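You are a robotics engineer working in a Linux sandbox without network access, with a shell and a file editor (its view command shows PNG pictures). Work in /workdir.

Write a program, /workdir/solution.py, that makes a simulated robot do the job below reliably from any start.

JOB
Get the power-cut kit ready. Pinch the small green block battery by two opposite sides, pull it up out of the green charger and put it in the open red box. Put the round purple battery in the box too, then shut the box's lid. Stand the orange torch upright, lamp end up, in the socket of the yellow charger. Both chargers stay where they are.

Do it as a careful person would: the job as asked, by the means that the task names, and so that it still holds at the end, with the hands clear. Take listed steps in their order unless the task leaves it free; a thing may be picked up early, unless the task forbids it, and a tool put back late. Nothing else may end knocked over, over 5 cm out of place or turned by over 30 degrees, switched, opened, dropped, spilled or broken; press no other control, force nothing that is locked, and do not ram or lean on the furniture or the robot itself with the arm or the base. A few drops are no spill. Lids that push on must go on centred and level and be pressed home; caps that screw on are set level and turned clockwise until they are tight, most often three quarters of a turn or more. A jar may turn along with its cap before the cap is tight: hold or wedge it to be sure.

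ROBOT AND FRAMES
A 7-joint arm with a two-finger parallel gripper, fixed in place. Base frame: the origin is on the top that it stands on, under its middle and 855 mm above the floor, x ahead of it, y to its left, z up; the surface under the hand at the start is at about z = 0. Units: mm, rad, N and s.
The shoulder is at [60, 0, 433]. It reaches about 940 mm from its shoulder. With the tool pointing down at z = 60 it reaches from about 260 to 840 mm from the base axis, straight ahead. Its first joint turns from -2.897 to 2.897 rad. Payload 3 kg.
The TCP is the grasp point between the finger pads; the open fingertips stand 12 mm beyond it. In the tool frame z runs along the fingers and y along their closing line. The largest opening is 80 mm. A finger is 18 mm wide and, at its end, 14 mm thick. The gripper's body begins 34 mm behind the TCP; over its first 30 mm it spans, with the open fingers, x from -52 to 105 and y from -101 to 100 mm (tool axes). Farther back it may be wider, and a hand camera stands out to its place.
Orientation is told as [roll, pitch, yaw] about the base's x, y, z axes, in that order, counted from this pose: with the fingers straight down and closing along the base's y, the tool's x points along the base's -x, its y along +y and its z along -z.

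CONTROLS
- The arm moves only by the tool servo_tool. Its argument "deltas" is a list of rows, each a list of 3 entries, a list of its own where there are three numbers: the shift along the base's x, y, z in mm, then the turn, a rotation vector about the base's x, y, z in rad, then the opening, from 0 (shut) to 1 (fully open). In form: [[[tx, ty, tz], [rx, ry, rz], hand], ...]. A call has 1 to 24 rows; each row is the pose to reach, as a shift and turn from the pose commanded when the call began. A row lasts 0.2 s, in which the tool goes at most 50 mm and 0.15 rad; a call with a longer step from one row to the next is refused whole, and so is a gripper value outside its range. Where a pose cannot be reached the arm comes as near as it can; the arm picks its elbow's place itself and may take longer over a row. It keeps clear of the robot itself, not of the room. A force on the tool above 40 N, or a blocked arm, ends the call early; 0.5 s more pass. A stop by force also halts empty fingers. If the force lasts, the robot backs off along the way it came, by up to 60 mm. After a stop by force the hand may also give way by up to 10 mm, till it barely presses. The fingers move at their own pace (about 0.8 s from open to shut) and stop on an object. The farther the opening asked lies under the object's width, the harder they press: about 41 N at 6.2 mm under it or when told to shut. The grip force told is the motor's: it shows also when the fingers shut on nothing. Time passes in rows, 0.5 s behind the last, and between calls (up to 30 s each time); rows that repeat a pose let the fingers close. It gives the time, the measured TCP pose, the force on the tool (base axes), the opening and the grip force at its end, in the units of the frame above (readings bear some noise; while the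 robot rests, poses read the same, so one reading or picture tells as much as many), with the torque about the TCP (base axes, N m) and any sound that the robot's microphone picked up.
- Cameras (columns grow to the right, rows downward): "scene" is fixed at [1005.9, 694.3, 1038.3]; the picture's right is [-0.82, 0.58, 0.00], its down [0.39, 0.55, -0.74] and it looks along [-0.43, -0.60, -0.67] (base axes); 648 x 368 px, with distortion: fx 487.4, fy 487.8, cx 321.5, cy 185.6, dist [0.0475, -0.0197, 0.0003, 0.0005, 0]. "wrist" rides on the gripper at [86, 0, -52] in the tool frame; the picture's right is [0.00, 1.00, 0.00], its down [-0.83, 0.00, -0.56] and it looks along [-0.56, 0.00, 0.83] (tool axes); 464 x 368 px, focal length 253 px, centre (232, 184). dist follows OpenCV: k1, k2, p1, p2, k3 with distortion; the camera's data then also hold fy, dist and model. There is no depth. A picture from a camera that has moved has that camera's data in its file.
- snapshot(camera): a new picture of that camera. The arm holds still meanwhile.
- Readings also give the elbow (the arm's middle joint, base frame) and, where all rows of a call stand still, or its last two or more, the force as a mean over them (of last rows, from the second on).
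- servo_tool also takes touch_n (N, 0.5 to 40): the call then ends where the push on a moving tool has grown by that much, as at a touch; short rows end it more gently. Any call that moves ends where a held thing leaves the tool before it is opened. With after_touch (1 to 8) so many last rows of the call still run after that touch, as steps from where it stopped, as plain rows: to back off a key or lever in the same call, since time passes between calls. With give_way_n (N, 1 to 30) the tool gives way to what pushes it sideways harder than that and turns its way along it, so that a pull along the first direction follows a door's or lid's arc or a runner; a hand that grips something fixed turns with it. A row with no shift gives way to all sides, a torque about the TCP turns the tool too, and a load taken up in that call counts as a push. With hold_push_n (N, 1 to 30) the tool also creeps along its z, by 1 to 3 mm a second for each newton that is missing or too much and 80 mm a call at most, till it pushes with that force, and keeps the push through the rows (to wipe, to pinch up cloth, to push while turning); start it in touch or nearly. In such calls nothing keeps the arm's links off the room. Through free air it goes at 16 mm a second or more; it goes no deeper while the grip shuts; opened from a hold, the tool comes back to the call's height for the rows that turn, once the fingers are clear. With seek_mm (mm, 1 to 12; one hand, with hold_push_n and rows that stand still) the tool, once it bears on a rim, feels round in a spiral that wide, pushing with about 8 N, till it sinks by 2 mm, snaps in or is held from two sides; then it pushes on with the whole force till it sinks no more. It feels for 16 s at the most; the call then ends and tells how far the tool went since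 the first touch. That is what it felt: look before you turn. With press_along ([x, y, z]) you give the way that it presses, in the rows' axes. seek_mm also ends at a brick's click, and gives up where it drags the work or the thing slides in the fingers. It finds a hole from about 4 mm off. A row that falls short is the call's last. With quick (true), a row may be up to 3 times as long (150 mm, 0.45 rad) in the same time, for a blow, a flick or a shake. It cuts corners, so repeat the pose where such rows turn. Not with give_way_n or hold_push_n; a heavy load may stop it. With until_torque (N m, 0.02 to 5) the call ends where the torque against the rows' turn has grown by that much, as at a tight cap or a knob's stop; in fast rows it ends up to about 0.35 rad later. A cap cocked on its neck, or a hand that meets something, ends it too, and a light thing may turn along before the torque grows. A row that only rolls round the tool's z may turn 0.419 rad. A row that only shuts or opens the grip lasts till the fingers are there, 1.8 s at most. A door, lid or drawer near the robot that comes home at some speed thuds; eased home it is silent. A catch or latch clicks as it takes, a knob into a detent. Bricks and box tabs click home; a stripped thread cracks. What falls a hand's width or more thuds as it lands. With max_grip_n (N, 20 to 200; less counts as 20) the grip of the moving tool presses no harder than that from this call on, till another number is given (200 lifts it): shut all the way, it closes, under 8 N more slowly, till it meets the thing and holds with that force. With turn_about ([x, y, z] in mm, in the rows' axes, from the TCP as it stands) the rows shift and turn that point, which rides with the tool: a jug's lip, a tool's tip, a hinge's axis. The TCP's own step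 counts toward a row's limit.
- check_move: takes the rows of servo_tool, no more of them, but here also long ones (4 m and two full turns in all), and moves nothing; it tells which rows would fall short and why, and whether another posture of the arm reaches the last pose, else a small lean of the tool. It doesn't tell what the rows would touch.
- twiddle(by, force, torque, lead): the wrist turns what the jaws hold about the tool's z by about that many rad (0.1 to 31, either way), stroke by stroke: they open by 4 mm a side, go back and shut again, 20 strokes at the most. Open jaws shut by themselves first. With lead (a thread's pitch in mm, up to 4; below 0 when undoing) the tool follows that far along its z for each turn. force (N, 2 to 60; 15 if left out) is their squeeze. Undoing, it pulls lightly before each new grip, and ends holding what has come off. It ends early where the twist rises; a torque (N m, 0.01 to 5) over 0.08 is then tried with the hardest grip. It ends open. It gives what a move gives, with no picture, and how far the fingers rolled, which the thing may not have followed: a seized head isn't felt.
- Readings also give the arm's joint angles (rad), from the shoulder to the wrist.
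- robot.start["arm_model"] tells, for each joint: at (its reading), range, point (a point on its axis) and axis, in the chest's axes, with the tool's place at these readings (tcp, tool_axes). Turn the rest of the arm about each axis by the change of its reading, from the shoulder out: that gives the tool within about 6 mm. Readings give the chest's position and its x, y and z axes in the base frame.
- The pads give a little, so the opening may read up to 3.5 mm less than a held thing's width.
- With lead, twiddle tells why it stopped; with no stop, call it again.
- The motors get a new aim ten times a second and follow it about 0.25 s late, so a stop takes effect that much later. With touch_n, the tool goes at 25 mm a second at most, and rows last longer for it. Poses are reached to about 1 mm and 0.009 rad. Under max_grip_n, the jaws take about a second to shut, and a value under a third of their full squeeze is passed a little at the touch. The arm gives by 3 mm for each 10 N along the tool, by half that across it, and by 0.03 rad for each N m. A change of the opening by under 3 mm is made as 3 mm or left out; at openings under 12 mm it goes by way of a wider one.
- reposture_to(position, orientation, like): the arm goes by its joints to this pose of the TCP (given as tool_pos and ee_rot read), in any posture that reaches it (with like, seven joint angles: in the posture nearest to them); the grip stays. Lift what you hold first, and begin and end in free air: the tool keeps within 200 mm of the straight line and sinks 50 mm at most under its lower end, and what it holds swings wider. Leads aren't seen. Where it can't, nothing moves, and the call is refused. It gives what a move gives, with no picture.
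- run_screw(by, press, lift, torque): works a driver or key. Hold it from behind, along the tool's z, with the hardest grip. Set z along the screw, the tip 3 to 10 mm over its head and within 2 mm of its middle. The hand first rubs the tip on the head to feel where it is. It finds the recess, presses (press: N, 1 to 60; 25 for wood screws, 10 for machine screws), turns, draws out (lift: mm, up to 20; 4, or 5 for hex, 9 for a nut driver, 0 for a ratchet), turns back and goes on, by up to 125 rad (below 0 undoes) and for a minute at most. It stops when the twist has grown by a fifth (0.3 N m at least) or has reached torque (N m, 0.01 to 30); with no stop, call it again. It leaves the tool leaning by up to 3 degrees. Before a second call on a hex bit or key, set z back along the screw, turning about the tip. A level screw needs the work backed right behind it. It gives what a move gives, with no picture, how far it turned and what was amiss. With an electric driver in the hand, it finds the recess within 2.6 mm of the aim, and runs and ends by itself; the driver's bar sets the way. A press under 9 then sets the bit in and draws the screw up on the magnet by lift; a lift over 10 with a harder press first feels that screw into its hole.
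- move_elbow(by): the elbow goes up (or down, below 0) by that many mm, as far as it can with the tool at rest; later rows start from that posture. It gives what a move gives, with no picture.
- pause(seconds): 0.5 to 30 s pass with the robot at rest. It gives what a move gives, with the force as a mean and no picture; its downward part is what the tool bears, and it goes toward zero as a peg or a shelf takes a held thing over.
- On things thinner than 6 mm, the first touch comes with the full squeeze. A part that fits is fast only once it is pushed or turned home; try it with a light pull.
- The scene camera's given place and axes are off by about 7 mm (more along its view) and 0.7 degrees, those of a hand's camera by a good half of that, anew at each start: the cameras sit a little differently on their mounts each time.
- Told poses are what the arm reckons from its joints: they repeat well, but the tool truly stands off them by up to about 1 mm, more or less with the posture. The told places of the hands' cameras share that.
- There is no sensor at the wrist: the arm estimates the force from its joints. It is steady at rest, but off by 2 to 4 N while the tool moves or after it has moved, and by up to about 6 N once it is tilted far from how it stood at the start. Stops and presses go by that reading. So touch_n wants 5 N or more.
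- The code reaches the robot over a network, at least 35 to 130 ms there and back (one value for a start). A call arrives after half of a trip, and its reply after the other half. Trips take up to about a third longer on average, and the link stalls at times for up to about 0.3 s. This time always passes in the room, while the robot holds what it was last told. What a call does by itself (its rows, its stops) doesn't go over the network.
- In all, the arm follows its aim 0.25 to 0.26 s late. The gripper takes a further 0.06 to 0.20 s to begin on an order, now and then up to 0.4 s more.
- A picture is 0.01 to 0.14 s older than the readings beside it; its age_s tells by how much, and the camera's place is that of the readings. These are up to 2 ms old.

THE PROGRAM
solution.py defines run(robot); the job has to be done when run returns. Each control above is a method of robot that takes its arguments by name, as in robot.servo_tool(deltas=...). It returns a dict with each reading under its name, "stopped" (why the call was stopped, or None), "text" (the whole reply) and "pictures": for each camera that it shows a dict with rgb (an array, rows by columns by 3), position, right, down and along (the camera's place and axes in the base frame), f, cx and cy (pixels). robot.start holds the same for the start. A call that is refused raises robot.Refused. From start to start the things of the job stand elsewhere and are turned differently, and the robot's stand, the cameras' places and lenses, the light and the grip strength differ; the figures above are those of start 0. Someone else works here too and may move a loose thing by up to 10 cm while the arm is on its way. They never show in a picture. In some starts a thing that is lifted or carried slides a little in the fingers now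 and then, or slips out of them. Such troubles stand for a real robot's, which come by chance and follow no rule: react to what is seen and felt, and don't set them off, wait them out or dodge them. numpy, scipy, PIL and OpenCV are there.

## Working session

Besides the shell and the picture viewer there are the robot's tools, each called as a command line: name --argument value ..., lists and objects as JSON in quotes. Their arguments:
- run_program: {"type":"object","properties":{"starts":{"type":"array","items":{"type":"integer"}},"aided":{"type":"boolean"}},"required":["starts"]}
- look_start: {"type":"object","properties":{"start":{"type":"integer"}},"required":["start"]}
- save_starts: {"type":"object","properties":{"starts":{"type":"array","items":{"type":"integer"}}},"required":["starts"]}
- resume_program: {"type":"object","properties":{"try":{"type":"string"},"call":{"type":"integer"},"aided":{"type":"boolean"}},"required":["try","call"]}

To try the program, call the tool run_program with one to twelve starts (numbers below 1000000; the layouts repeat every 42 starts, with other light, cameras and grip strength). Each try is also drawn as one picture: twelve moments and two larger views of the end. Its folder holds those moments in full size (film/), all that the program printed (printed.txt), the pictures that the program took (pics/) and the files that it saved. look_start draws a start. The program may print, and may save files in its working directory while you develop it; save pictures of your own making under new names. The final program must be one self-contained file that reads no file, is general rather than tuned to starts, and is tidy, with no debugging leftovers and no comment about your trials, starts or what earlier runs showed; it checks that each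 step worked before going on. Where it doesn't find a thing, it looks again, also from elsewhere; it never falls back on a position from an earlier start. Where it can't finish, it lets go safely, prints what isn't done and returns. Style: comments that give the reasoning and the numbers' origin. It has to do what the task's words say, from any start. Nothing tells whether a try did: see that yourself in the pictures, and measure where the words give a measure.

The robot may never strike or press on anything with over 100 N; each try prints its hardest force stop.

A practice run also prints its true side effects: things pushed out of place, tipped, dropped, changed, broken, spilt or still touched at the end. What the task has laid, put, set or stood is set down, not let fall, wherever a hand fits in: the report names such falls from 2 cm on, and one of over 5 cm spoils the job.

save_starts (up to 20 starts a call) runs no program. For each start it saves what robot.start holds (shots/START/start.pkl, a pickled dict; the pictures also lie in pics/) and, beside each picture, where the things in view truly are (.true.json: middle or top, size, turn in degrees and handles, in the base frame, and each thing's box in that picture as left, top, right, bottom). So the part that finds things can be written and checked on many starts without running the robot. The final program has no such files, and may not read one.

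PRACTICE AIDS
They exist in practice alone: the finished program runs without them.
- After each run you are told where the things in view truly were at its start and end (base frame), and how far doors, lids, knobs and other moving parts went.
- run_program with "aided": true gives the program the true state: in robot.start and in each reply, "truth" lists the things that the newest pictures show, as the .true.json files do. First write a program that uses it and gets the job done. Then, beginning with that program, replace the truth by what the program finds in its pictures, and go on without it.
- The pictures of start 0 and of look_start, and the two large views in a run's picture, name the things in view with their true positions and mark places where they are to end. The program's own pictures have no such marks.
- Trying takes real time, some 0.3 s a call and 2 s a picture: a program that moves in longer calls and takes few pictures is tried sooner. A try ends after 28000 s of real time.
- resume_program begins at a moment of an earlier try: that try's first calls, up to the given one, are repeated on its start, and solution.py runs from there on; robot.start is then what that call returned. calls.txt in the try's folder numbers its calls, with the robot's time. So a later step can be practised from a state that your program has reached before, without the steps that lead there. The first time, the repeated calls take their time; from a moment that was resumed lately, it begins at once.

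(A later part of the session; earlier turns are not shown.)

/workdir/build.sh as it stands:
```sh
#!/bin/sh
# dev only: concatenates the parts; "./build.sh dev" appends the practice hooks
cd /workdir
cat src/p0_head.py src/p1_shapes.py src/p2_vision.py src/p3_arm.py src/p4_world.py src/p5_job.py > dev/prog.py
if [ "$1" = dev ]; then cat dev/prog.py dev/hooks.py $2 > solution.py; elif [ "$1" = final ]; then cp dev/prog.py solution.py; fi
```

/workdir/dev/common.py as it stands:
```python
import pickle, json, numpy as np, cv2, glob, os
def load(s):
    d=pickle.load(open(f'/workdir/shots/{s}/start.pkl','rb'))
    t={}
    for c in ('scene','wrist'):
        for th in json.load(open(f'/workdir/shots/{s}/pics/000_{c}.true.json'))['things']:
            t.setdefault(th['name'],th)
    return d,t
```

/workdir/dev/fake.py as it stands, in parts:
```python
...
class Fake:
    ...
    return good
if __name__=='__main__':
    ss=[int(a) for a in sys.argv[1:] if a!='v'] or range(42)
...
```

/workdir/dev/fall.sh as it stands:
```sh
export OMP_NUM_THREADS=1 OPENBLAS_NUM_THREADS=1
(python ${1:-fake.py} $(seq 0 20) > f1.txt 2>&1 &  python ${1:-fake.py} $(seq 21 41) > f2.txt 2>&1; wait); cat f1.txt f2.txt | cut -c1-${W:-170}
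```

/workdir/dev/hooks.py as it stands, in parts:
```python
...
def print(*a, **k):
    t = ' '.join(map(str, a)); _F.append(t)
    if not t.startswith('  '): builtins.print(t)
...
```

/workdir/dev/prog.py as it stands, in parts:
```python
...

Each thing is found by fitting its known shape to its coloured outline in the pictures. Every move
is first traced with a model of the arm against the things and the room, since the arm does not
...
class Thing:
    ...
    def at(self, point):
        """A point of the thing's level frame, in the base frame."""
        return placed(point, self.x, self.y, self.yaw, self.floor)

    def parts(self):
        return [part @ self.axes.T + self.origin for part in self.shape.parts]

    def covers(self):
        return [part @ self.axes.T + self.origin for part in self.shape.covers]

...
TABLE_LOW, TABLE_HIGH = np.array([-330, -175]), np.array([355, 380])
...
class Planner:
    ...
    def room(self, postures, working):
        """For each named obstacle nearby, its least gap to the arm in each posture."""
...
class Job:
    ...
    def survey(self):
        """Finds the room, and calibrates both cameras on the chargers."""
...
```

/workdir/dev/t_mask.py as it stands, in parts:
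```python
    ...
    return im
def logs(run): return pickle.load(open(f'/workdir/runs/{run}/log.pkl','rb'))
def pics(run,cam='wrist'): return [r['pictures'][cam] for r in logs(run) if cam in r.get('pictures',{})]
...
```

```bash
cd /workdir; ls runs | tail -4; cut -c1-210 runs/010_start2/trace.txt
```

```text
008_start2
009_start5
010_start2
010_start7
   [0] scene: box(2.8,1.7,-0) d30; yellow(5.6,-0.1,3) d31; green(2.1,2.9,2) d32; torch(3.2,2.3,0) d30; cell(-0.5,5.1,13) d30
   [0] wrist: box(-7.1,2.9,-0) d27; yellow(-5.3,-4.6,-0) d12; torch(-4.3,-2.0,0) d12; cell(-7.4,-2.9,-0) d12
        cal [ 0.   0.  -0.4] [-0.   -0.01 -0.  ] [('y', False)] green(2.1,2.9,2) d32; yellow(-5.2,-4.9,-0) d10
   [1]S t2 [693 -51 340] [0. 0. 0.] q[ 0.1  0.4 -0.2  1.8  0.1  1.  -0.1] w80.1 F[-2.  0. -2.]  
   [2] t4 [ 706 -112  219] [-0.    0.25 -0.33] q[-0.   0.7 -0.2  1.5  0.2  1.2  0.1] w80.1 F[-3.  1.  1.]  
   [3] wrist: yellow(-2.6,-3.8,1) d11; green(-8.4,-2.5,0) d14; torch(-2.0,2.1,0) d11; cell(-6.2,-1.4,0) d11
        cal [-0.8  1.   3. ] [-0.12  0.09  0.07] [('y', True)] green(-8.4,-2.5,0) d14; yellow(-2.3,-3.5,0) d8
   [4] t7 [ 736 -153  219] [ 0.    0.25 -1.28] q[-0.1  0.8 -0.3  1.4  0.4  1.1  0.8] w80.1 F[-2.  2. -0.]  
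   [5] wrist: yellow(-2.5,-0.4,0) d9; green(-5.4,1.1,-1) d9; cell(-4.2,1.2,0) d9
        cal [1.8 3.  3.6] [-0.14  0.08 -0.07] [('g', True), ('y', True)] green(-2.4,-0.6,-1) d4; yellow(0.8,-1.6,1) d4
   [6] t11 [ 693 -156  224] [ 0.    0.42 -0.  ] q[-0.1  0.8 -0.2  1.3  0.   1.4 -0.2] w80.1 F[-1.  1.  1.]  
   [7] t14 [ 651 -160  229] [0.   0.59 1.27] q[ 0.   0.5 -0.1  1.9 -0.6  0.9 -1. ] w80.1 F[0. 0. 1.]  
   [8] wrist: yellow(1.3,-1.0,0) d5; green(-1.2,0.6,-0) d5; cell(-0.2,1.8,1) d5
        cal [1.7 2.4 3.5] [-0.18  0.17 -0.14] [('g', True), ('y', True)] green(-1.8,-0.4,-0) d2; yellow(0.9,-1.1,1) d2
   [10] t16 [ 651 -160  229] [0.   0.59 1.27] q[ 0.   0.5 -0.1  1.9 -0.6  0.9 -1. ] w44.0 F[0. 0. 1.]  
   [11]S t18 [ 651 -160  229] [0.   0.6  1.27] q[ 0.3  0.6 -0.5  1.9 -0.4  0.9 -1.1] w44.0 F[-1.  1. -2.]  
   [12] t19 [ 547 -208   90] [0.   0.3  1.56] q[-0.   0.7 -0.3  2.3 -0.4  0.2 -1.4] w44.0 F[0. 1. 1.]  
   [13] wrist: 
   [14] t21 [ 548 -208   91] [-0.    0.3   1.56] q[-0.   0.7 -0.3  2.3 -0.5  0.2 -1.4] w44.0 F[0. 1. 1.]  
   [15] t24 [ 548 -220   51] [0.   0.3  1.57] q[-0.1  0.8 -0.3  2.2 -0.5  0.1 -1.4] w44.0 F[-2.  1.  1.]  
   [16] t25 [ 548 -220   51] [0.   0.3  1.57] q[-0.1  0.8 -0.3  2.2 -0.5  0.1 -1.4] w26.0 F[-2.  1.  2.]  
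   [17] t27 [ 548 -220   81] [0.   0.3  1.57] q[-0.1  0.7 -0.3  2.2 -0.5  0.2 -1.4] w26.0 F[ 1.  0. -1.]  
   [18] scene: box(0.4,-0.7,-0) d10; yellow(1.4,-2.0,0) d11; torch(0.0,0.0,0) d10; cell(-0.9,1.3,5) d10
   [19] t33 [494   4 104] [0.   0.25 0.76] q[ 0.4  0.5 -0.3  2.4 -0.   0.4 -0.6] w26.0 F[-0. -0. -1.]  
      TRUE block now [494.   4.  91.] tilt 3 (was [ 548. -220.   67.])
   [20] wrist: 
   [21] t38 [494   4  42] [0.   0.25 0.77] q[ 0.3  0.7 -0.2  2.4 -0.   0.3 -0.6] w26.0 F[-1. -1.  1.]  the row's line, as far along as the tool got 
   [22] t39 [494   3  42] [0.   0.25 0.77] q[ 0.3  0.7 -0.2  2.4 -0.   0.3 -0.6] w36.1 F[-0. -0.  1.]  
   [23] t41 [493   4 114] [0.   0.25 0.77] q[ 0.3  0.5 -0.3  2.4 -0.1  0.5 -0.6] w36.1 F[-0. -0. -2.]  
   [24] t43 [482  -3 191] [-0.    0.25  0.52] q[ 0.4  0.2 -0.3  2.5 -0.1  0.6 -0.4] w36.1 F[-1.  2.  0.]  
   [25] wrist: box(-1.0,-1.0,-0) d7; torch(12.6,2.7,0) d8; cell(0.6,-1.6,1) d3
   [26] scene: box(0.4,-0.5,-0) d10; torch(0.3,0.5,0) d10; block(3.6,-1.9,177) d16
   [27] t45 [486  -5 191] [-0.    0.26  0.52] q[ 0.4  0.2 -0.3  2.5 -0.1  0.7 -0.4] w36.1 F[-2.  2. -0.]  
   [28] wrist: box(-1.0,-1.1,-0) d7; torch(10.3,1.5,0) d7; cell(0.2,-2.1,-0) d3
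   [29] t48 [ 585 -100  239] [0.01 0.59 0.52] q[ 0.3  0.5 -0.4  1.9 -0.1  1.3 -0.6] w36.1 F[-0. -0. -1.]  
   [30] wrist: box(-1.6,-0.6,-1) d13; yellow(1.5,-2.6,-1) d6; cell(-0.4,-0.7,-0) d3
   [31] t51 [708 -36 224] [-0.    0.6   1.05] q[ 0.3  0.8 -0.3  1.5 -0.3  1.2 -0.9] w36.1 F[-0. -0.  0.]  
   [32] wrist: box(-1.4,0.3,-1) d12; yellow(0.2,-1.9,0) d3; torch(0.4,0.6,0) d3; cell(-1.8,-1.0,1) d3
        cal [1.2 3.  4.9] [-0.07  0.18 -0.19] [('y', True)] green(-0.8,-1.4,-0) d2 empty; yellow(0.4,-1.2,1) d2
   [33] t54 [708 143 225] [0.   0.59 1.05] q[ 0.5  0.9 -0.2  1.2 -0.2  1.5 -0.7] w36.1 F[ 0.  0. -1.]  
   [34] wrist: yellow(0.8,-3.3,0) d18; torch(-0.1,-0.3,0) d3
   [35] t56 [549  19 240] [-0.    0.25  1.57] q[ 0.3  0.2 -0.3  2.4 -0.4  0.6 -1.2] w36.1 F[ 0.  1. -0.]  
   [36] wrist: box(-0.8,-0.8,-0) d3; torch(-0.3,-0.6,0) d5; cell(-0.9,-0.9,-0) d11
   [37] t59 [443  22 225] [0.   0.59 1.57] q[ 0.5  0.  -0.3  2.6 -0.8  0.8 -0.6] w36.1 F[1. 1. 1.]  
   [38] wrist: box(-0.3,-1.6,-0) d10; cell(0.0,-1.9,-0) d3; block(0.4,0.4,179) d9
   [39] t61 [494  47 185] [0.   0.59 1.57] q[ 0.5  0.3 -0.2  2.4 -0.8  0.8 -0.6] w36.1 F[ 2. -0.  0.]  
   [40] wrist: box(-0.5,-1.0,-0) d10; torch(-0.7,-0.2,0) d19; cell(-0.3,-1.6,-0) d3; block(-0.2,0.4,-180) d3
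   [41] t63 [494  47 186] [0.   0.59 1.57] q[ 0.5  0.3 -0.2  2.4 -0.8  0.8 -0.6] w49.9 F[2. 0. 0.]  
   [42] t65 [ 644 -107  185] [0.  0.3 1.3] q[ 0.1  0.5 -0.2  2.  -0.3  0.7 -1.2] w49.9 F[-1.  1.  0.]  
   [43] t67 [ 645 -105   66] [-0.   0.3  1.3] q[ 0.1  0.8 -0.2  1.9 -0.3  0.5 -1.1] w49.9 F[ 1.  0. -1.]  
   [44] wrist: cell(-0.2,0.6,1) d2
   [45] t68 [ 644 -104   66] [-0.    0.3   1.33] q[ 0.1  0.8 -0.2  1.9 -0.3  0.5 -1.1] w49.9 F[ 0. -0. -1.]  
   [46] t72 [ 641 -118   17] [-0.    0.3   1.33] q[ 0.   0.9 -0.2  1.9 -0.3  0.4 -1.1] w49.9 F[-0.  0. -0.]  
   [47] t73 [ 641 -118   17] [-0.    0.3   1.33] q[ 0.   0.9 -0.2  1.9 -0.3  0.4 -1.1] w31.5 F[-1.  0.  0.]  
   [48] t74 [ 641 -118   39] [0.   0.3  1.33] q[ 0.   0.9 -0.2  1.9 -0.3  0.4 -1.1] w31.5 F[-1. -1. -3.]  
   [49] scene: box(0.4,-0.7,-0) d10; torch(0.1,0.0,0) d10; block(3.6,-2.1,176) d16
   [50] t80 [459 -53  98] [-0.    0.29  1.31] q[ 0.4  0.5 -0.4  2.6 -0.5  0.2 -0.9] w31.5 F[ 2.  1. -3.]  
   [51] t81 [424   6  79] [0.   0.26 1.3 ] q[ 0.5  0.5 -0.4  2.7 -0.5  0.1 -0.7] w31.5 F[ 2. -1. -1.]  
   [52] t83 [447  52  84] [-0.    0.25  1.29] q[ 0.5  0.5 -0.3  2.6 -0.4  0.2 -0.7] w31.5 F[-1.  0. -1.]  
      TRUE cell now [446.  50.  84.] tilt 3 (was [ 640. -120.   38.])
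   [53] wrist: 
   [54] t87 [447  52  21] [-0.    0.25  1.29] q[ 0.5  0.7 -0.3  2.5 -0.4  0.1 -0.6] w31.5 F[-1.  2.  8.]  the row's line, as far along as the tool got 
   [55] t89 [447  52  20] [-0.    0.25  1.29] q[ 0.5  0.7 -0.3  2.5 -0.4  0.1 -0.6] w41.4 F[1. 1. 1.]  
   [56] t91 [447  52  92] [-0.    0.25  1.29] q[ 0.5  0.5 -0.3  2.6 -0.4  0.2 -0.7] w41.4 F[-0.  1. -2.]  
   [57] t93 [437  31 185] [0.   0.25 1.05] q[ 0.4  0.1 -0.3  2.7 -0.3  0.5 -0.6] w41.4 F[-0.  2. -1.]  
   [58] wrist: box(-0.4,-1.4,-0) d8; torch(1.6,2.3,0) d11; cell(0.7,1.1,1) d3
   [59] t94 [438  32 185] [0.   0.25 1.05] q[ 0.4  0.1 -0.3  2.7 -0.3  0.5 -0.6] w0.0 F[-0.  2. -0.]  
   [60] t97 [546 117 313] [0.   0.59 1.05] q[ 0.6  0.3 -0.2  2.  -0.3  1.3 -0.5] w0.0 F[-0. -1. -0.]  
   [61] wrist: box(-0.3,-0.9,-0) d3; yellow(1.6,-3.6,-5) d20; torch(0.0,-1.0,0) d3; cell(-0.9,-0.5,-1) d3
   [62] t100 [591 143 204] [0.   0.   1.28] q[ 0.3  0.4 -0.1  2.2  0.   0.5 -1. ] w0.0 F[0. 1. 1.]  
   [63] t103 [591 144 156] [-0.   -0.    1.29] q[ 0.3  0.5 -0.1  2.2  0.1  0.4 -1.1] w0.0 F[-1. -0.  2.]  
   [64] t108 [464  22 119] [0.01 0.   1.28] q[ 0.1  0.4 -0.   2.7  0.1  0.1 -1.3] w0.0 F[ 0.  3. -1.]  
   [65] t110 [464  22 169] [0.01 0.   1.28] q[ 0.1  0.2 -0.1  2.7  0.1  0.3 -1.3] w0.0 F[-0. -0. -0.]  
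   [66] t112 [500  73 255] [-0.    0.6   1.04] q[ 0.6  0.2 -0.2  2.3 -0.4  1.1 -0.5] w0.0 F[0. 0. 0.]  
   [67] wrist: box(-0.5,-0.8,-1) d3 down; torch(-1.1,-0.7,0) d8
   [68] t115 [443   2 117] [-0.   -0.    1.04] q[ 0.   0.4  0.   2.7  0.   0.1 -1.1] w0.0 F[ 0.  1. -0.]  
   [69] t118 [443   2  91] [ 0.   -0.    1.05] q[ 0.   0.4  0.   2.7  0.  -0.  -1.1] w0.0 F[-1.  1. -0.]  the row's line, as far along as the tool got {'heard': 'click'}
   [70] t119 [443   3 116] [ 0.   -0.    1.04] q[ 0.   0.4  0.   2.7  0.   0.1 -1. ] w0.0 F[-1.  1. -0.]  
   [71] t123 [ 769 -162  153] [0.   0.6  2.09] q[ 0.1  0.9 -0.4  1.7 -0.6  0.3 -1.6] w0.0 F[-1.  0. -0.]  
   [72] wrist: yellow(-0.4,0.1,-0) d3
        cal [1.7 2.3 5.6] [-0.16  0.1  -0.3 ] [('y', True)] green(-0.8,-1.4,-0) d2 empty; yellow(0.0,-0.8,0) d2
   [73] scene: box(0.8,-1.1,-0) d10 down; yellow(1.3,-2.2,0) d11; torch(0.2,-0.4,0) d10
   [74] t126 [ 769 -162  153] [0.   0.6  2.09] q[ 0.1  0.9 -0.4  1.7 -0.6  0.3 -1.6] w80.1 F[-1. -1. -0.]  
   [75] t128 [750  10 204] [-0.   -0.4   2.09] q[-0.3  0.9  0.4  1.4  0.1  1.1 -2.2] w80.1 F[-1. -1. -2.]  
   [76] wrist: box(-4.4,0.3,-1) d4 down; torch(-1.0,0.0,0) d2
   [77] t130 [749  10 204] [-0.   -0.4   2.09] q[-0.3  0.9  0.4  1.4  0.1  1.1 -2.2] w80.1 F[-1. -0. -2.]  
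   [78] t134 [739  30 151] [ 0.  -0.4  2.1] q[-0.3  0.9  0.4  1.4  0.1  1.  -2.2] w80.1 F[-1.  1.  0.]  
   [79] t135 [739  30 151] [ 0.  -0.4  2.1] q[-0.3  0.9  0.4  1.4  0.1  1.  -2.2] w51.9 F[-1.  1.  0.]  
   [80] t136 [738  31 173] [ 0.  -0.4  2.1] q[-0.3  0.9  0.4  1.4  0.1  1.1 -2.2] w51.7 F[ 0.  0. -2.]  
        load True shift [ 8.7  1.5 14.6] axis [ 0.008 -0.005  1.   ] origin [737.5  27.7   5. ] centre [738.2  27.2  91. ] true (737.0, 31.0, 86.0, 0, 0)
   [81] wrist: box(-4.3,0.1,-1) d7 down
   [82] t142 [805  39 183] [ 0.  -0.4  1. ] q[-0.1  0.9  0.2  1.5  0.4  0.6 -1.3] w51.0 F[-3.  1. -3.]  
   [83] t145 [812 -95 215] [-0.   -0.4   0.41] q[-0.1  0.8  0.   1.6  0.4  0.5 -0.9] w0.0 F[-2.  1. -0.] l; the commanded pose is now the measured one 
the torch in its charger: the torch has slipped out of the fingers
   [84] t148 [ 787 -204  159] [0.   0.25 1.05] q[-0.1  1.1 -0.2  1.1 -0.1  1.1 -1.2] w0.0 F[1. 1. 2.]  
      TRUE torch now [806. -55.  86.] tilt 0 (was [737.  31.  86.])
   [85] wrist: yellow(-0.2,0.6,0) d2
        cal [1.  2.5 5.3] [-0.11  0.24 -0.37] [('y', True)] green(-0.8,-1.4,-0) d2 empty; yellow(0.1,-0.7,1) d2
   [86] scene: box(0.7,-1.0,-0) d10 down; torch(0.6,-1.3,0) d10
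   [87] t150 [ 787 -204  159] [0.   0.25 1.05] q[-0.1  1.1 -0.2  1.1 -0.1  1.1 -1.2] w79.9 F[0. 1. 2.]  
   [88] t152 [790 -72 230] [-0.   -0.4   0.78] q[-0.3  0.7  0.2  1.6  0.4  0.6 -1.2] w79.9 F[-3. -2. -2.]  
   [89] t153 [791 -72 204] [-0.   -0.4   0.78] q[-0.3  0.8  0.2  1.6  0.4  0.6 -1.3] w79.9 F[-1.  2.  0.]  
   [90] wrist: torch(-0.1,-1.1,0) d2
   [91] t155 [790 -72 204] [ 0.   -0.4   0.79] q[-0.3  0.8  0.2  1.6  0.4  0.6 -1.3] w79.9 F[0. 2. 1.]  
   [92] t159 [806 -56 151] [ 0.   -0.4   0.79] q[-0.2  0.9  0.2  1.5  0.4  0.5 -1.3] w79.9 F[-1.  1.  2.]  
   [93] t160 [806 -56 151] [-0.   -0.4   0.79] q[-0.2  0.9  0.2  1.5  0.4  0.5 -1.3] w51.9 F[-2.  0.  0.]  
   [94] t162 [806 -56 174] [-0.   -0.4   0.79] q[-0.2  0.9  0.1  1.5  0.4  0.5 -1.3] w51.9 F[-1.  0. -4.]  
        load True shift [ 0.9  0.1 -4.5] axis [-0.012 -0.006  1.   ] origin [804.1 -57.9  26.4] centre [803.1 -58.4 112.4] true (806.0, -55.0, 108.0, 0, 0)
   [95] wrist: 
   [96] t166 [ 795 -221  230] [ 0.   -0.39  0.  ] q[-0.2  0.8 -0.2  1.6  0.5  0.5 -0.6] w51.9 F[-2.  2. -2.]  
   [97] t167 [ 794 -221  205] [ 0.   -0.39  0.  ] q[-0.2  0.8 -0.1  1.5  0.5  0.4 -0.7] w51.9 F[-1.  1. -1.]  
      TRUE torch now [ 794. -221.  140.] tilt 1 (was [806. -55. 108.])
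        load True shift [ 0.2 -1.1  1.3] axis [0.011 0.004 1.   ] origin [ 790.4 -221.5   57. ] centre [ 791.4 -221.1  143. ] true (794.0, -221.0, 140.0, 0, 1)
   [98] wrist: 
   [99] t169 [ 793 -221  206] [ 0.01 -0.39 -0.01] q[-0.2  0.8 -0.1  1.6  0.5  0.4 -0.7] w51.9 F[-0. -0. -2.]  
   [100] t172 [ 793 -221  164] [ 0.01 -0.4  -0.  ] q[-0.2  0.9 -0.1  1.5  0.5  0.4 -0.7] w51.9 F[-2. -0. -1.]  the row's line, as far along as the tool got 
   [101] t173 [ 793 -221  164] [ 0.01 -0.4  -0.  ] q[-0.2  0.9 -0.1  1.5  0.5  0.4 -0.7] w51.9 F[-1. -0.  1.]  the row's line, as far along as the tool got 
   [102] t175 [ 793 -221  164] [ 0.01 -0.4  -0.  ] q[-0.2  0.9 -0.1  1.5  0.5  0.4 -0.7] w77.9 F[-1. -0.  1.]  
   [103] t177 [ 792 -220  229] [ 0.01 -0.4   0.  ] q[-0.2  0.8 -0.1  1.6  0.5  0.4 -0.6] w77.9 F[-2.  3. -2.]  
   [104] t179 [ 838 -102  248] [ 0.  -0.4  0. ] q[ 0.   0.8 -0.2  1.5  0.4  0.5 -0.4] w77.9 F[-1.  1.  1.]  
   [105] t182 [ 751 -227  238] [0.   0.25 1.04] q[-0.1  0.8 -0.2  1.3 -0.1  1.1 -1.3] w77.9 F[-0.  2.  1.]  
   [106] t183 [ 782 -235  228] [-0.    0.25  1.05] q[-0.1  1.  -0.2  1.1 -0.1  1.1 -1.3] w77.9 F[-1.  0. -1.]  
   [107] wrist: torch(0.3,-0.7,0) d3
Done.
cpu 20
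```

View /workdir/runs/010_start2/film.png

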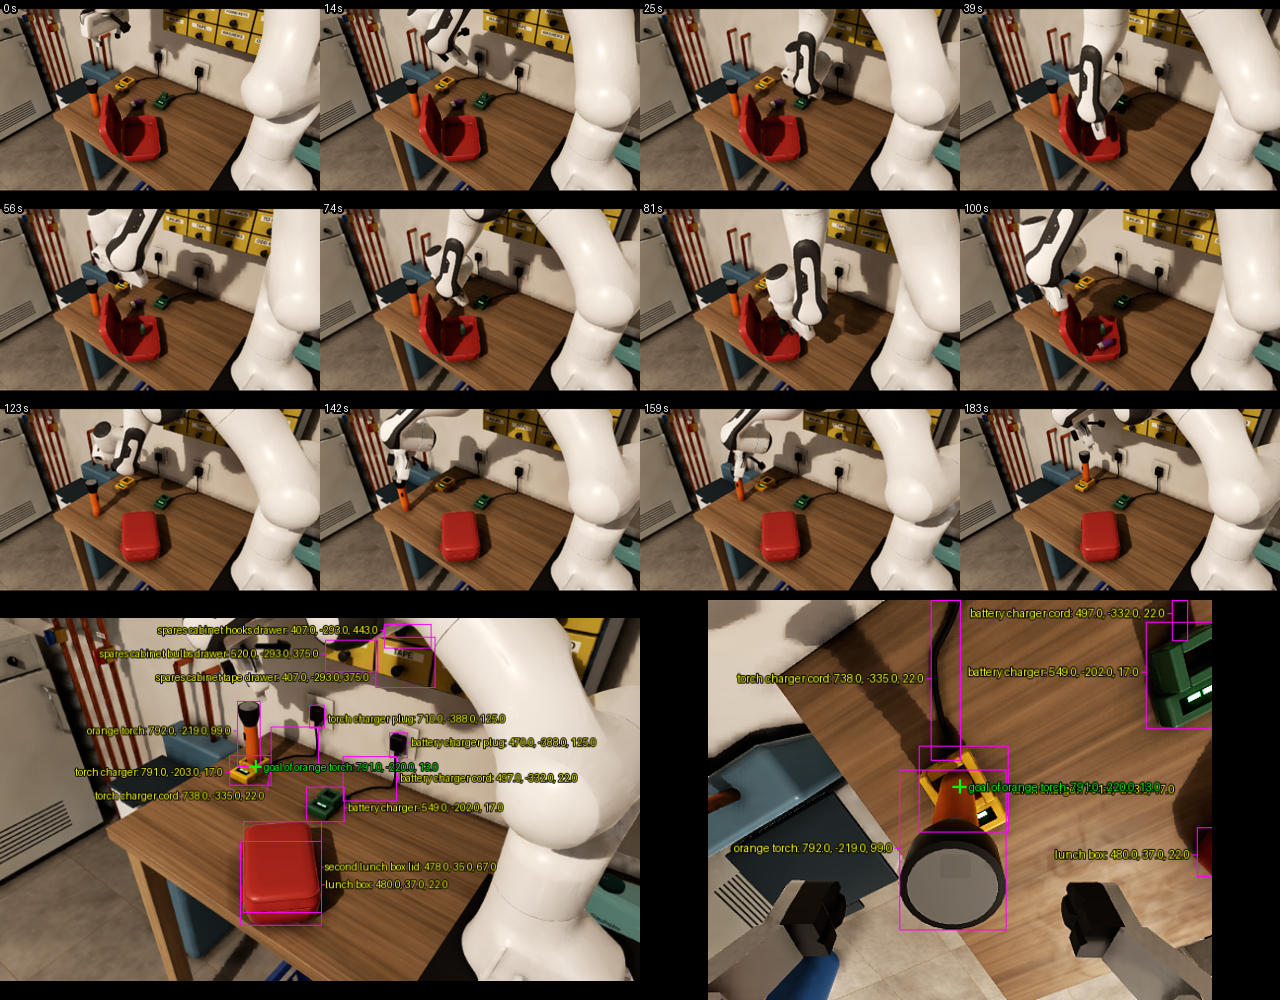

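```bash
cd /workdir; sed -n 1,60p runs/010_start7/trace.txt | cut -c1-200; ls runs/010_start7/pics | head -50; cat > dev/sheet.py <<'E'
"""python sheet.py RUN n1 n2 ... -> /tmp/sheet.png of snapshots with these call numbers"""
import sys,pickle,numpy as np,cv2
def pics(run):
    L=pickle.load(open(f'/workdir/runs/{run}/log.pkl','rb'))
    return {n:e[1] for n,e in enumerate(L) if e[0] in('snap','start')},L
def sheet(ims,cols=3,out='/tmp/sheet.png'):
    h=max(i.shape[0] for i in ims);w=max(i.shape[1] for i in ims)
    ims=[np.pad(i,((0,h-i.shape[0]),(0,w-i.shape[1]),(0,0))) for i in ims]
    while len(ims)%cols: ims.append(np.zeros_like(ims[0]))
    cv2.imwrite(out,np.vstack([np.hstack(ims[k:k+cols]) for k in range(0,len(ims),cols)])[...,::-1])
if __name__=='__main__':
    P,_=pics(sys.argv[1]);ims=[]
    for n in map(int,sys.argv[2:]):
        im=np.ascontiguousarray(list(P[n]['pictures'].values())[-1]['rgb']).copy();cv2.putText(im,str(n),(4,16),0,.6,(255,255,0),2);ims.append(im)
    sheet(ims,min(3,len(ims)))
E
```

```text
   [0] scene: box(-17.2,-18.8,1) d32; yellow(-20.6,-16.6,21) d37; green(-17.2,-16.9,1) d33; torch(-15.2,-15.4,0) d32; cell(-18.3,-14.8,4) d36
   [0] wrist: yellow(-2.6,-4.6,-1) d13; torch(-3.2,-4.1,0) d12
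   [1] t2 [ 626 -105  286] [0.   0.25 0.04] q[-0.7  0.5  0.6  1.9 -0.3  1.2  0. ] w80.1 F[ 0. -1. -2.]  
   [2] wrist: box(-3.7,-4.7,2) d20; yellow(-1.9,-5.1,-1) d14; green(-3.9,-4.1,0) d11; torch(-1.4,-3.8,0) d12; cell(-3.7,-3.3,0) d11
        cal [ 0.   0.5 -1.3] [-0.01 -0.04 -0.02] [('g', True)] green(-3.7,-5.3,0) d10; yellow(-2.6,-4.6,-1) d13
   [3] t5 [683 -41 268] [-0.    0.07 -0.64] q[-0.6  0.5  0.6  1.9 -0.3  0.9  0.8] w80.1 F[ 1. -1.  2.]  
   [4] t7 [658 -72 217] [ 0.   -0.1  -1.26] q[-0.4  0.5  0.3  2.  -0.4  0.6  1.4] w80.1 F[ 2. -2.  1.]  
   [5] t8 [ 636 -109  208] [-0.   -0.1  -1.27] q[-0.5  0.5  0.3  2.1 -0.4  0.6  1.4] w80.1 F[ 0. -2.  0.]  
   [6] wrist: green(-5.4,0.8,-0) d11; torch(-5.5,2.1,0) d14; cell(-4.6,2.6,-1) d19
        cal [ 3.3  3.  -2.5] [-0.16  0.2   0.01] [('g', True)] green(-1.3,-0.9,-0) d3; yellow(-2.6,-4.6,-1) d13
   [7] t11 [658 -82 230] [-0.01 -0.1  -1.27] q[-0.4  0.5  0.3  2.  -0.4  0.7  1.4] w80.1 F[-0. -2.  1.]  
   [8] t14 [598 -34 231] [-0.    0.24 -0.  ] q[-0.7  0.5  0.7  2.1 -0.4  1.   0.2] w80.1 F[ 1. -2. -2.]  
   [9] t17 [538  14 234] [0.   0.59 1.26] q[-0.5  0.4  0.8  2.2 -0.8  1.2 -0.5] w80.1 F[-0. -1.  0.]  
   [10] t19 [ 570 -136  216] [-0.    0.6   1.25] q[-0.7  0.5  0.6  2.2 -1.   1.1 -0.6] w80.1 F[-0.  0. -2.]  
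   [11] wrist: green(-0.5,1.0,0) d4; torch(3.2,5.1,0) d13; cell(0.2,4.5,0) d4
        cal [ 3.2  1.8 -1.2] [-0.29  0.24 -0.11] [('g', True)] green(-0.7,-0.5,0) d2; yellow(-2.6,-4.6,-1) d13
   [12]S t21 [ 570 -136  215] [-0.    0.6   1.25] q[-0.5  0.4  0.4  2.2 -0.9  1.  -0.7] w80.1 F[ 1.  0. -2.]  
   [13] t23 [ 738 -124  266] [0.   0.6  1.05] q[-0.3  0.8  0.3  1.3 -0.8  1.5 -0.8] w80.1 F[ 0. -0. -2.]  
   [14] t25 [ 737 -123  199] [0.   0.6  1.05] q[-0.3  0.9  0.3  1.3 -0.8  1.4 -0.7] w80.1 F[ 0. -2. -1.]  
   [15] wrist: box(-6.6,-0.3,1) d19; yellow(0.9,0.4,-0) d5; green(-2.2,0.2,-0) d3; torch(-0.5,1.5,0) d6; cell(-2.9,3.0,-1) d3
        cal [3.4 2.  0.8] [-0.2   0.11 -0.15] [('g', True)] green(-0.3,-0.6,0) d2; yellow(0.9,0.4,-0) d5
   [17] t27 [ 737 -123  199] [0.   0.6  1.05] q[-0.3  0.9  0.3  1.3 -0.8  1.4 -0.7] w43.9 F[ 1. -2. -1.]  
   [18]S t29 [ 737 -124  198] [0.   0.59 1.05] q[ 0.   0.9 -0.1  1.3 -0.5  1.2 -0.9] w43.9 F[-0. -0. -2.]  
   [19]S t30 [ 736 -124  198] [0.   0.59 1.05] q[ 0.2  0.9 -0.4  1.3 -0.3  1.2 -1. ] w43.9 F[ 0.  0. -2.]  
   [20] t32 [ 550 -208   90] [-0.    0.3   1.57] q[-0.1  0.7 -0.3  2.2 -0.5  0.2 -1.4] w43.9 F[ 0. -1.  1.]  
   [21] wrist: 
   [22] t34 [ 549 -208   90] [-0.    0.31  1.57] q[-0.1  0.7 -0.3  2.2 -0.5  0.2 -1.4] w43.9 F[ 0. -2.  1.]  
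   [23] t37 [ 550 -221   52] [0.   0.3  1.58] q[-0.1  0.8 -0.3  2.2 -0.5  0.1 -1.4] w43.9 F[ 0. -2.  1.]  
   [24] t38 [ 550 -221   52] [0.   0.3  1.58] q[-0.1  0.8 -0.3  2.2 -0.5  0.1 -1.4] w26.0 F[ 1. -2.  2.]  
   [25] t40 [ 550 -221   81] [0.   0.3  1.58] q[-0.1  0.7 -0.3  2.2 -0.5  0.2 -1.4] w26.0 F[-1. -2. -1.]  
   [26] scene: box(-17.1,-18.8,1) d32; torch(-15.1,-15.5,0) d32; cell(-18.3,-14.9,5) d35
   [27] t45 [447 -56 131] [0.   0.26 1.04] q[ 0.3  0.3 -0.4  2.6 -0.3  0.3 -0.8] w26.0 F[ 0. -2. -0.]  
   [28] t46 [448 -57 105] [-0.    0.24  1.05] q[ 0.3  0.4 -0.4  2.6 -0.3  0.2 -0.8] w26.0 F[ 0. -2. -1.]  
      TRUE block now [449. -56.  91.] tilt 3 (was [ 549. -221.   67.])
   [29] wrist: cell(2.2,-17.1,-179) d3
   [30] t51 [448 -56  43] [0.   0.25 1.04] q[ 0.2  0.6 -0.3  2.5 -0.3  0.1 -0.8] w26.0 F[ 2. -0.  1.]  the row's line, as far along as the tool got 
   [31] t52 [448 -56  42] [0.   0.25 1.04] q[ 0.2  0.6 -0.3  2.5 -0.3  0.1 -0.8] w35.9 F[ 2. -1.  1.]  
   [32] t54 [448 -56 114] [0.   0.25 1.04] q[ 0.3  0.4 -0.4  2.6 -0.3  0.3 -0.8] w35.9 F[ 1. -1.  0.]  
   [33] t56 [441 -67 191] [-0.    0.25  1.05] q[ 0.3  0.1 -0.4  2.7 -0.4  0.5 -0.8] w35.9 F[1. 0. 0.]  
   [34] wrist: box(-0.6,-1.9,0) d8; torch(4.1,1.4,0) d15; cell(0.8,-17.7,180) d3
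   [35] scene: box(-17.2,-18.8,1) d32; torch(-15.2,-15.3,0) d32; cell(-18.6,-14.9,5) d35
   [36] t60 [571 -84 239] [0.   0.59 1.04] q[ 0.4  0.4 -0.4  2.1 -0.4  1.  -0.8] w35.9 F[-1.  0. -1.]  
   [37] wrist: box(-0.6,-1.3,0) d10; cell(0.0,2.0,-0) d3
   [38] t62 [770 -78 238] [0.   0.59 1.58] q[ 0.2  0.8 -0.3  1.5 -0.5  1.  -1.3] w35.9 F[-1. -0.  0.]  
   [39] wrist: box(-3.9,-1.5,0) d17; yellow(0.4,-0.3,0) d4; torch(-0.5,0.2,0) d3; cell(-1.3,-0.2,-1) d3
        cal [0.1 0.1 2.1] [-0.03  0.03 -0.  ] [('y', True)] green(-0.3,-0.6,0) d2 empty; yellow(3.8,-3.0,0) d10
   [40] t65 [747  97 240] [-0.    0.6   2.09] q[ 0.4  0.6 -0.2  1.7 -0.7  0.7 -1.3] w35.9 F[ 1. -0.  0.]  
   [41] wrist: box(3.6,-2.1,-0) d27; torch(4.2,-0.9,0) d11; cell(4.2,-0.9,-0) d12
   [42] t68 [609 142 224] [-0.   0.6  2.1] q[ 0.6  0.4 -0.2  2.2 -0.9  0.7 -1. ] w35.9 F[ 1. -2.  0.]  
   [43] wrist: box(3.2,-2.9,0) d14; torch(4.5,0.1,0) d20; cell(4.1,-0.9,-1) d11
   [44] t71 [443  21 226] [-0.    0.59  1.57] q[ 0.6  0.  -0.3  2.6 -0.8  0.8 -0.6] w35.9 F[ 1. -0. -0.]  
   [45] wrist: box(4.4,-3.9,0) d13; cell(4.8,-3.3,-1) d11
   [46] t74 [ 426 -124  214] [0.   0.91 1.04] q[ 0.5  0.3 -0.5  2.5 -0.7  1.1 -0.5] w35.9 F[1. 1. 0.]  
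   [47] wrist: 
   [48] t76 [ 457 -100  309] [0.   0.76 1.05] q[ 0.5  0.  -0.5  2.4 -0.7  1.2 -0.6] w35.9 F[-1.  0. -0.]  
   [49] t79 [ 738 -178  250] [-0.    0.74  1.04] q[ 0.2  0.9 -0.4  1.2 -0.3  1.3 -1. ] w35.9 F[ 1.  0. -1.]  
   [50] t81 [ 670 -274  239] [0.   0.6  1.05] q[ 0.1  0.7 -0.4  1.6 -0.4  1.  -1.1] w35.9 F[ 1.  0. -0.]  
   [51] wrist: 
the block battery in the box: the block is nowhere to be seen
   [52] scene: box(-17.2,-18.7,1) d32; yellow(-21.3,-16.3,17) d37; torch(-15.2,-15.3,0) d32; cell(-18.7,-14.6,6) d35
000_scene.json
000_scene.png
000_wrist.json
000_wrist.png
002_wrist.json
002_wrist.png
007_wrist.json
007_wrist.png
014_wrist.json
014_wrist.png
019_wrist.json
019_wrist.png
020_scene.json
020_scene.png
026_wrist.json
026_wrist.png
032_scene.json
032_scene.png
036_wrist.json
036_wrist.png
043_wrist.json
043_wrist.png
044_scene.json
044_scene.png
046_wrist.json
046_wrist.png
049_wrist.json
049_wrist.png
051_wrist.json
051_wrist.png
054_wrist.json
054_wrist.png
056_wrist.json
056_wrist.png
059_wrist.json
059_wrist.png
064_wrist.json
064_wrist.png
065_scene.json
065_scene.png
066_scene.json
066_scene.png
071_wrist.json
071_wrist.png
073_wrist.json
073_wrist.png
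076_wrist.json
076_wrist.png
078_wrist.json
078_wrist.png
```

```bash
cd /workdir/dev; python sheet.py 010_start7 2 11 15 29 34 45 26 35 39
```

```text
(no output)
```

View /tmp/sheet.png

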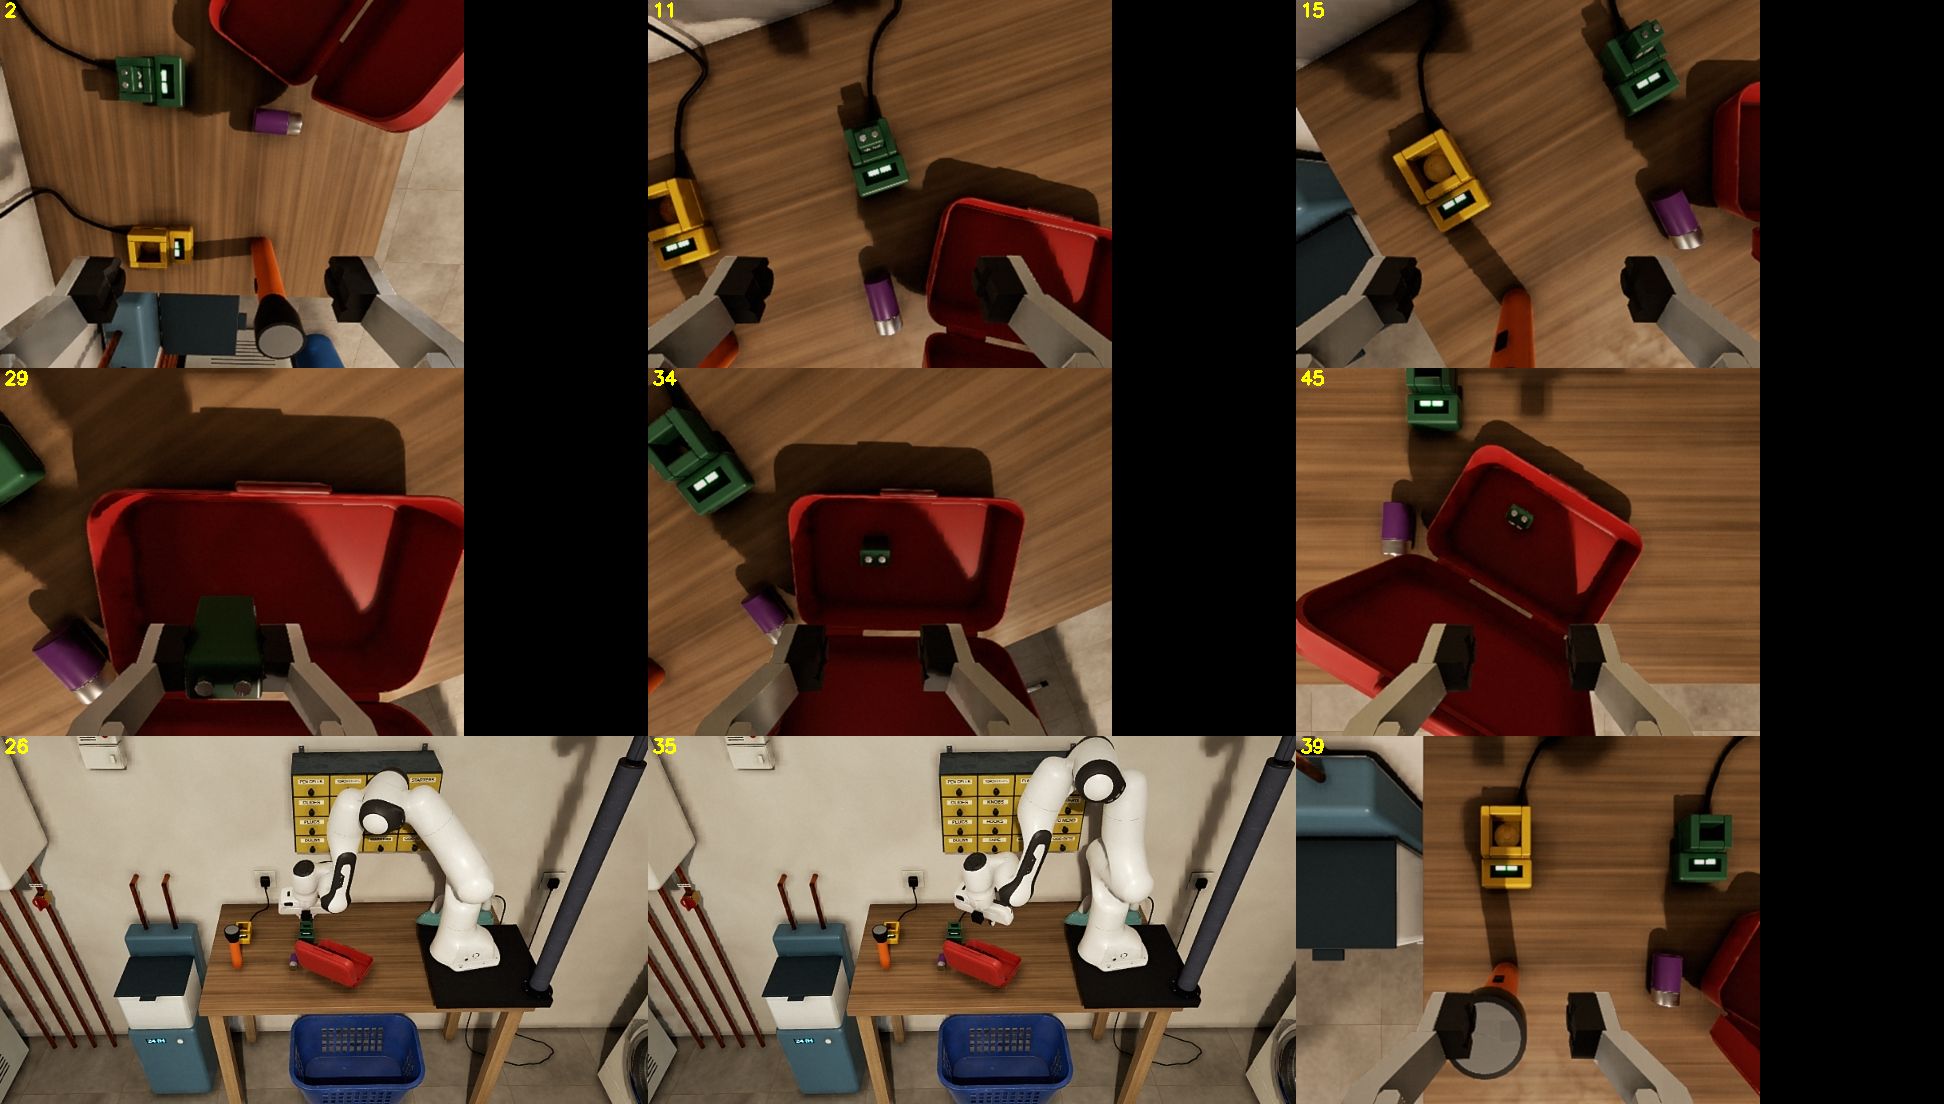

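```bash
cd /workdir/dev; cat > t1.py <<'E'
from sheet import *
P,_=pics('010_start7');Q,_=pics('010_start2')
ims=[]
for im,(x,y) in ((P[34],(227,190)),(P[45],(224,149)),(P[29],(226,275)),(P[29],(70,295)),(P[34],(118,248))):
    im=im['pictures']['wrist']['rgb'];c=im[max(y-45,0):y+45,max(x-45,0):x+45]
    c=cv2.resize((255*(c/255.)**.45).astype(np.uint8),(360,360),interpolation=cv2.INTER_NEAREST);ims.append(c)
for n in (25,38,40):
    im=Q[n]['pictures']['wrist']['rgb'];ims.append((255*(cv2.resize(im,(454,360))[:,47:407]/255.)**.45).astype(np.uint8))
sheet(ims,4)
im=P[34]['pictures']['wrist']['rgb'];print(im[165:205:4,227].tolist());print(im[188,205:250:4].tolist())
E
python t1.py; cd ..; ./build.sh; cd dev; (W=150 sh fall.sh > fall.txt 2>&1 &)
```

```text
[[23, 1, 0], [6, 2, 1], [6, 1, 1], [9, 3, 2], [11, 20, 4], [36, 58, 33], [11, 22, 8], [6, 13, 3], [19, 10, 4], [36, 3, 0]]
[[40, 0, 1], [36, 2, 1], [31, 31, 16], [26, 27, 12], [64, 59, 43], [20, 34, 16], [14, 24, 9], [64, 57, 44], [33, 43, 23], [31, 28, 14], [39, 2, 2], [42, 0, 0]]
```

View /tmp/sheet.png

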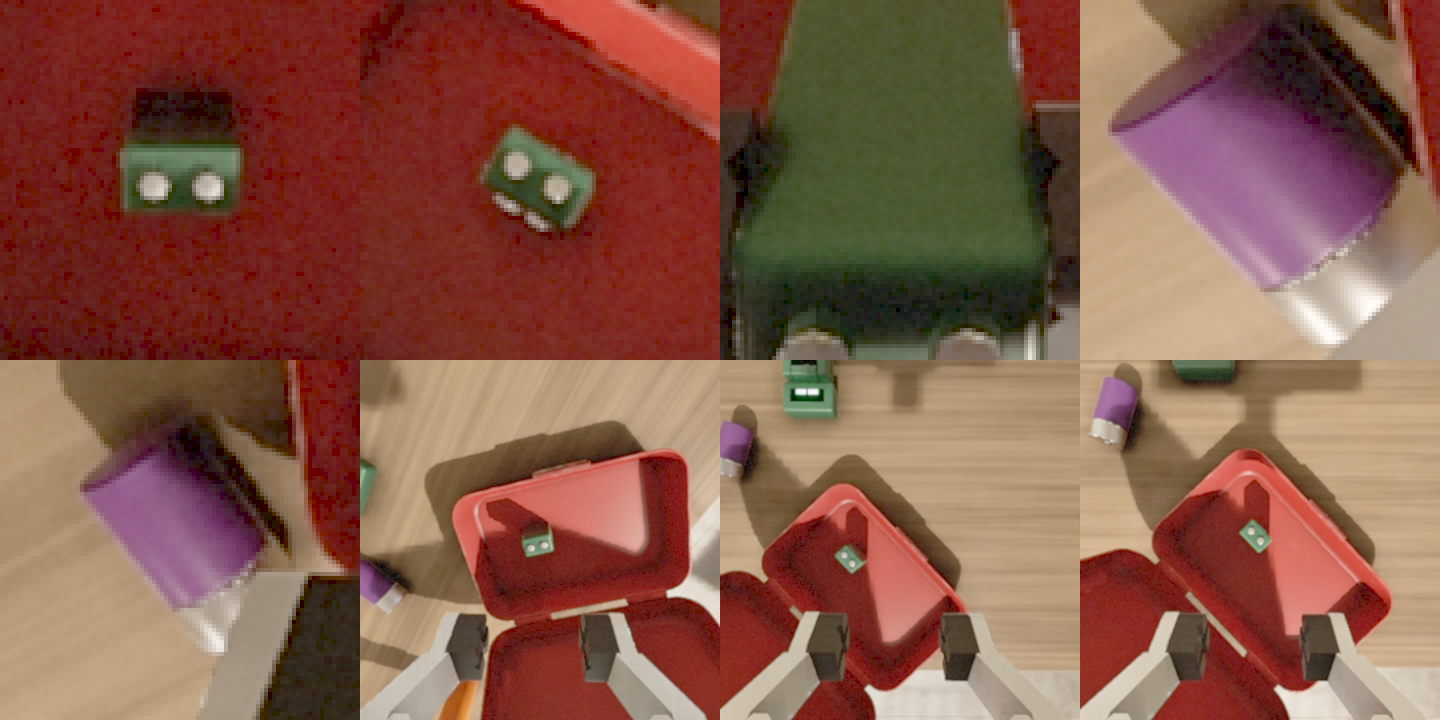

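```bash
cd /workdir
sleep 200; cat dev/fall.txt; cat dev/f1.txt dev/f2.txt | wc -l
```

```text
38
```

```bash
cd /workdir/dev; sleep 45; cat fall.txt; cat > plan.py <<'E'
"""top views of layouts: python plan.py 5 8 ..."""
import sys
from fake import *
from sheet import sheet
def draw(f,label,extra=()):
    im=np.full((440,480,3),255,np.uint8)
    def px(p): p=np.atleast_2d(p);return np.round(np.c_[(p[:,0]-60)*.5+20,220-p[:,1]*.5]).astype(np.int32)
    cv2.polylines(im,[px(f.room.at([[*TABLE_LOW,0],[TABLE_HIGH[0],TABLE_LOW[1],0],[*TABLE_HIGH,0],[TABLE_LOW[0],TABLE_HIGH[1],0]]))],True,(150,100,50))
    cv2.polylines(im,[px(f.room.at([[-432,-190,0],[32,-190,0],[32,16,0],[-432,16,0]]))],True,(150,150,150))
    cv2.circle(im,tuple(px([60,0])[0].tolist()),40,(0,0,0))
    C=dict(green=(0,150,0),yellow=(220,200,0),torch=(255,128,0),cell=(140,0,160),box=(255,0,0),block=(0,70,0))
    for n,t in f.T.items():
        for k,p in enumerate(t.parts()+t.covers()):
            h=cv2.convexHull(px(p))
            if n=='box' and k==0: cv2.polylines(im,[h],True,C[n])
            else: cv2.fillConvexPoly(im,h,C[n])
    cv2.putText(im,str(label),(4,20),0,.7,(0,0,0),2);return im
if __name__=='__main__': sheet([draw(Fake(int(s)),s) for s in sys.argv[1:]],4)
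E
python plan.py 5 8 16 26 30 38 15 35
```

```text
(no output)
```

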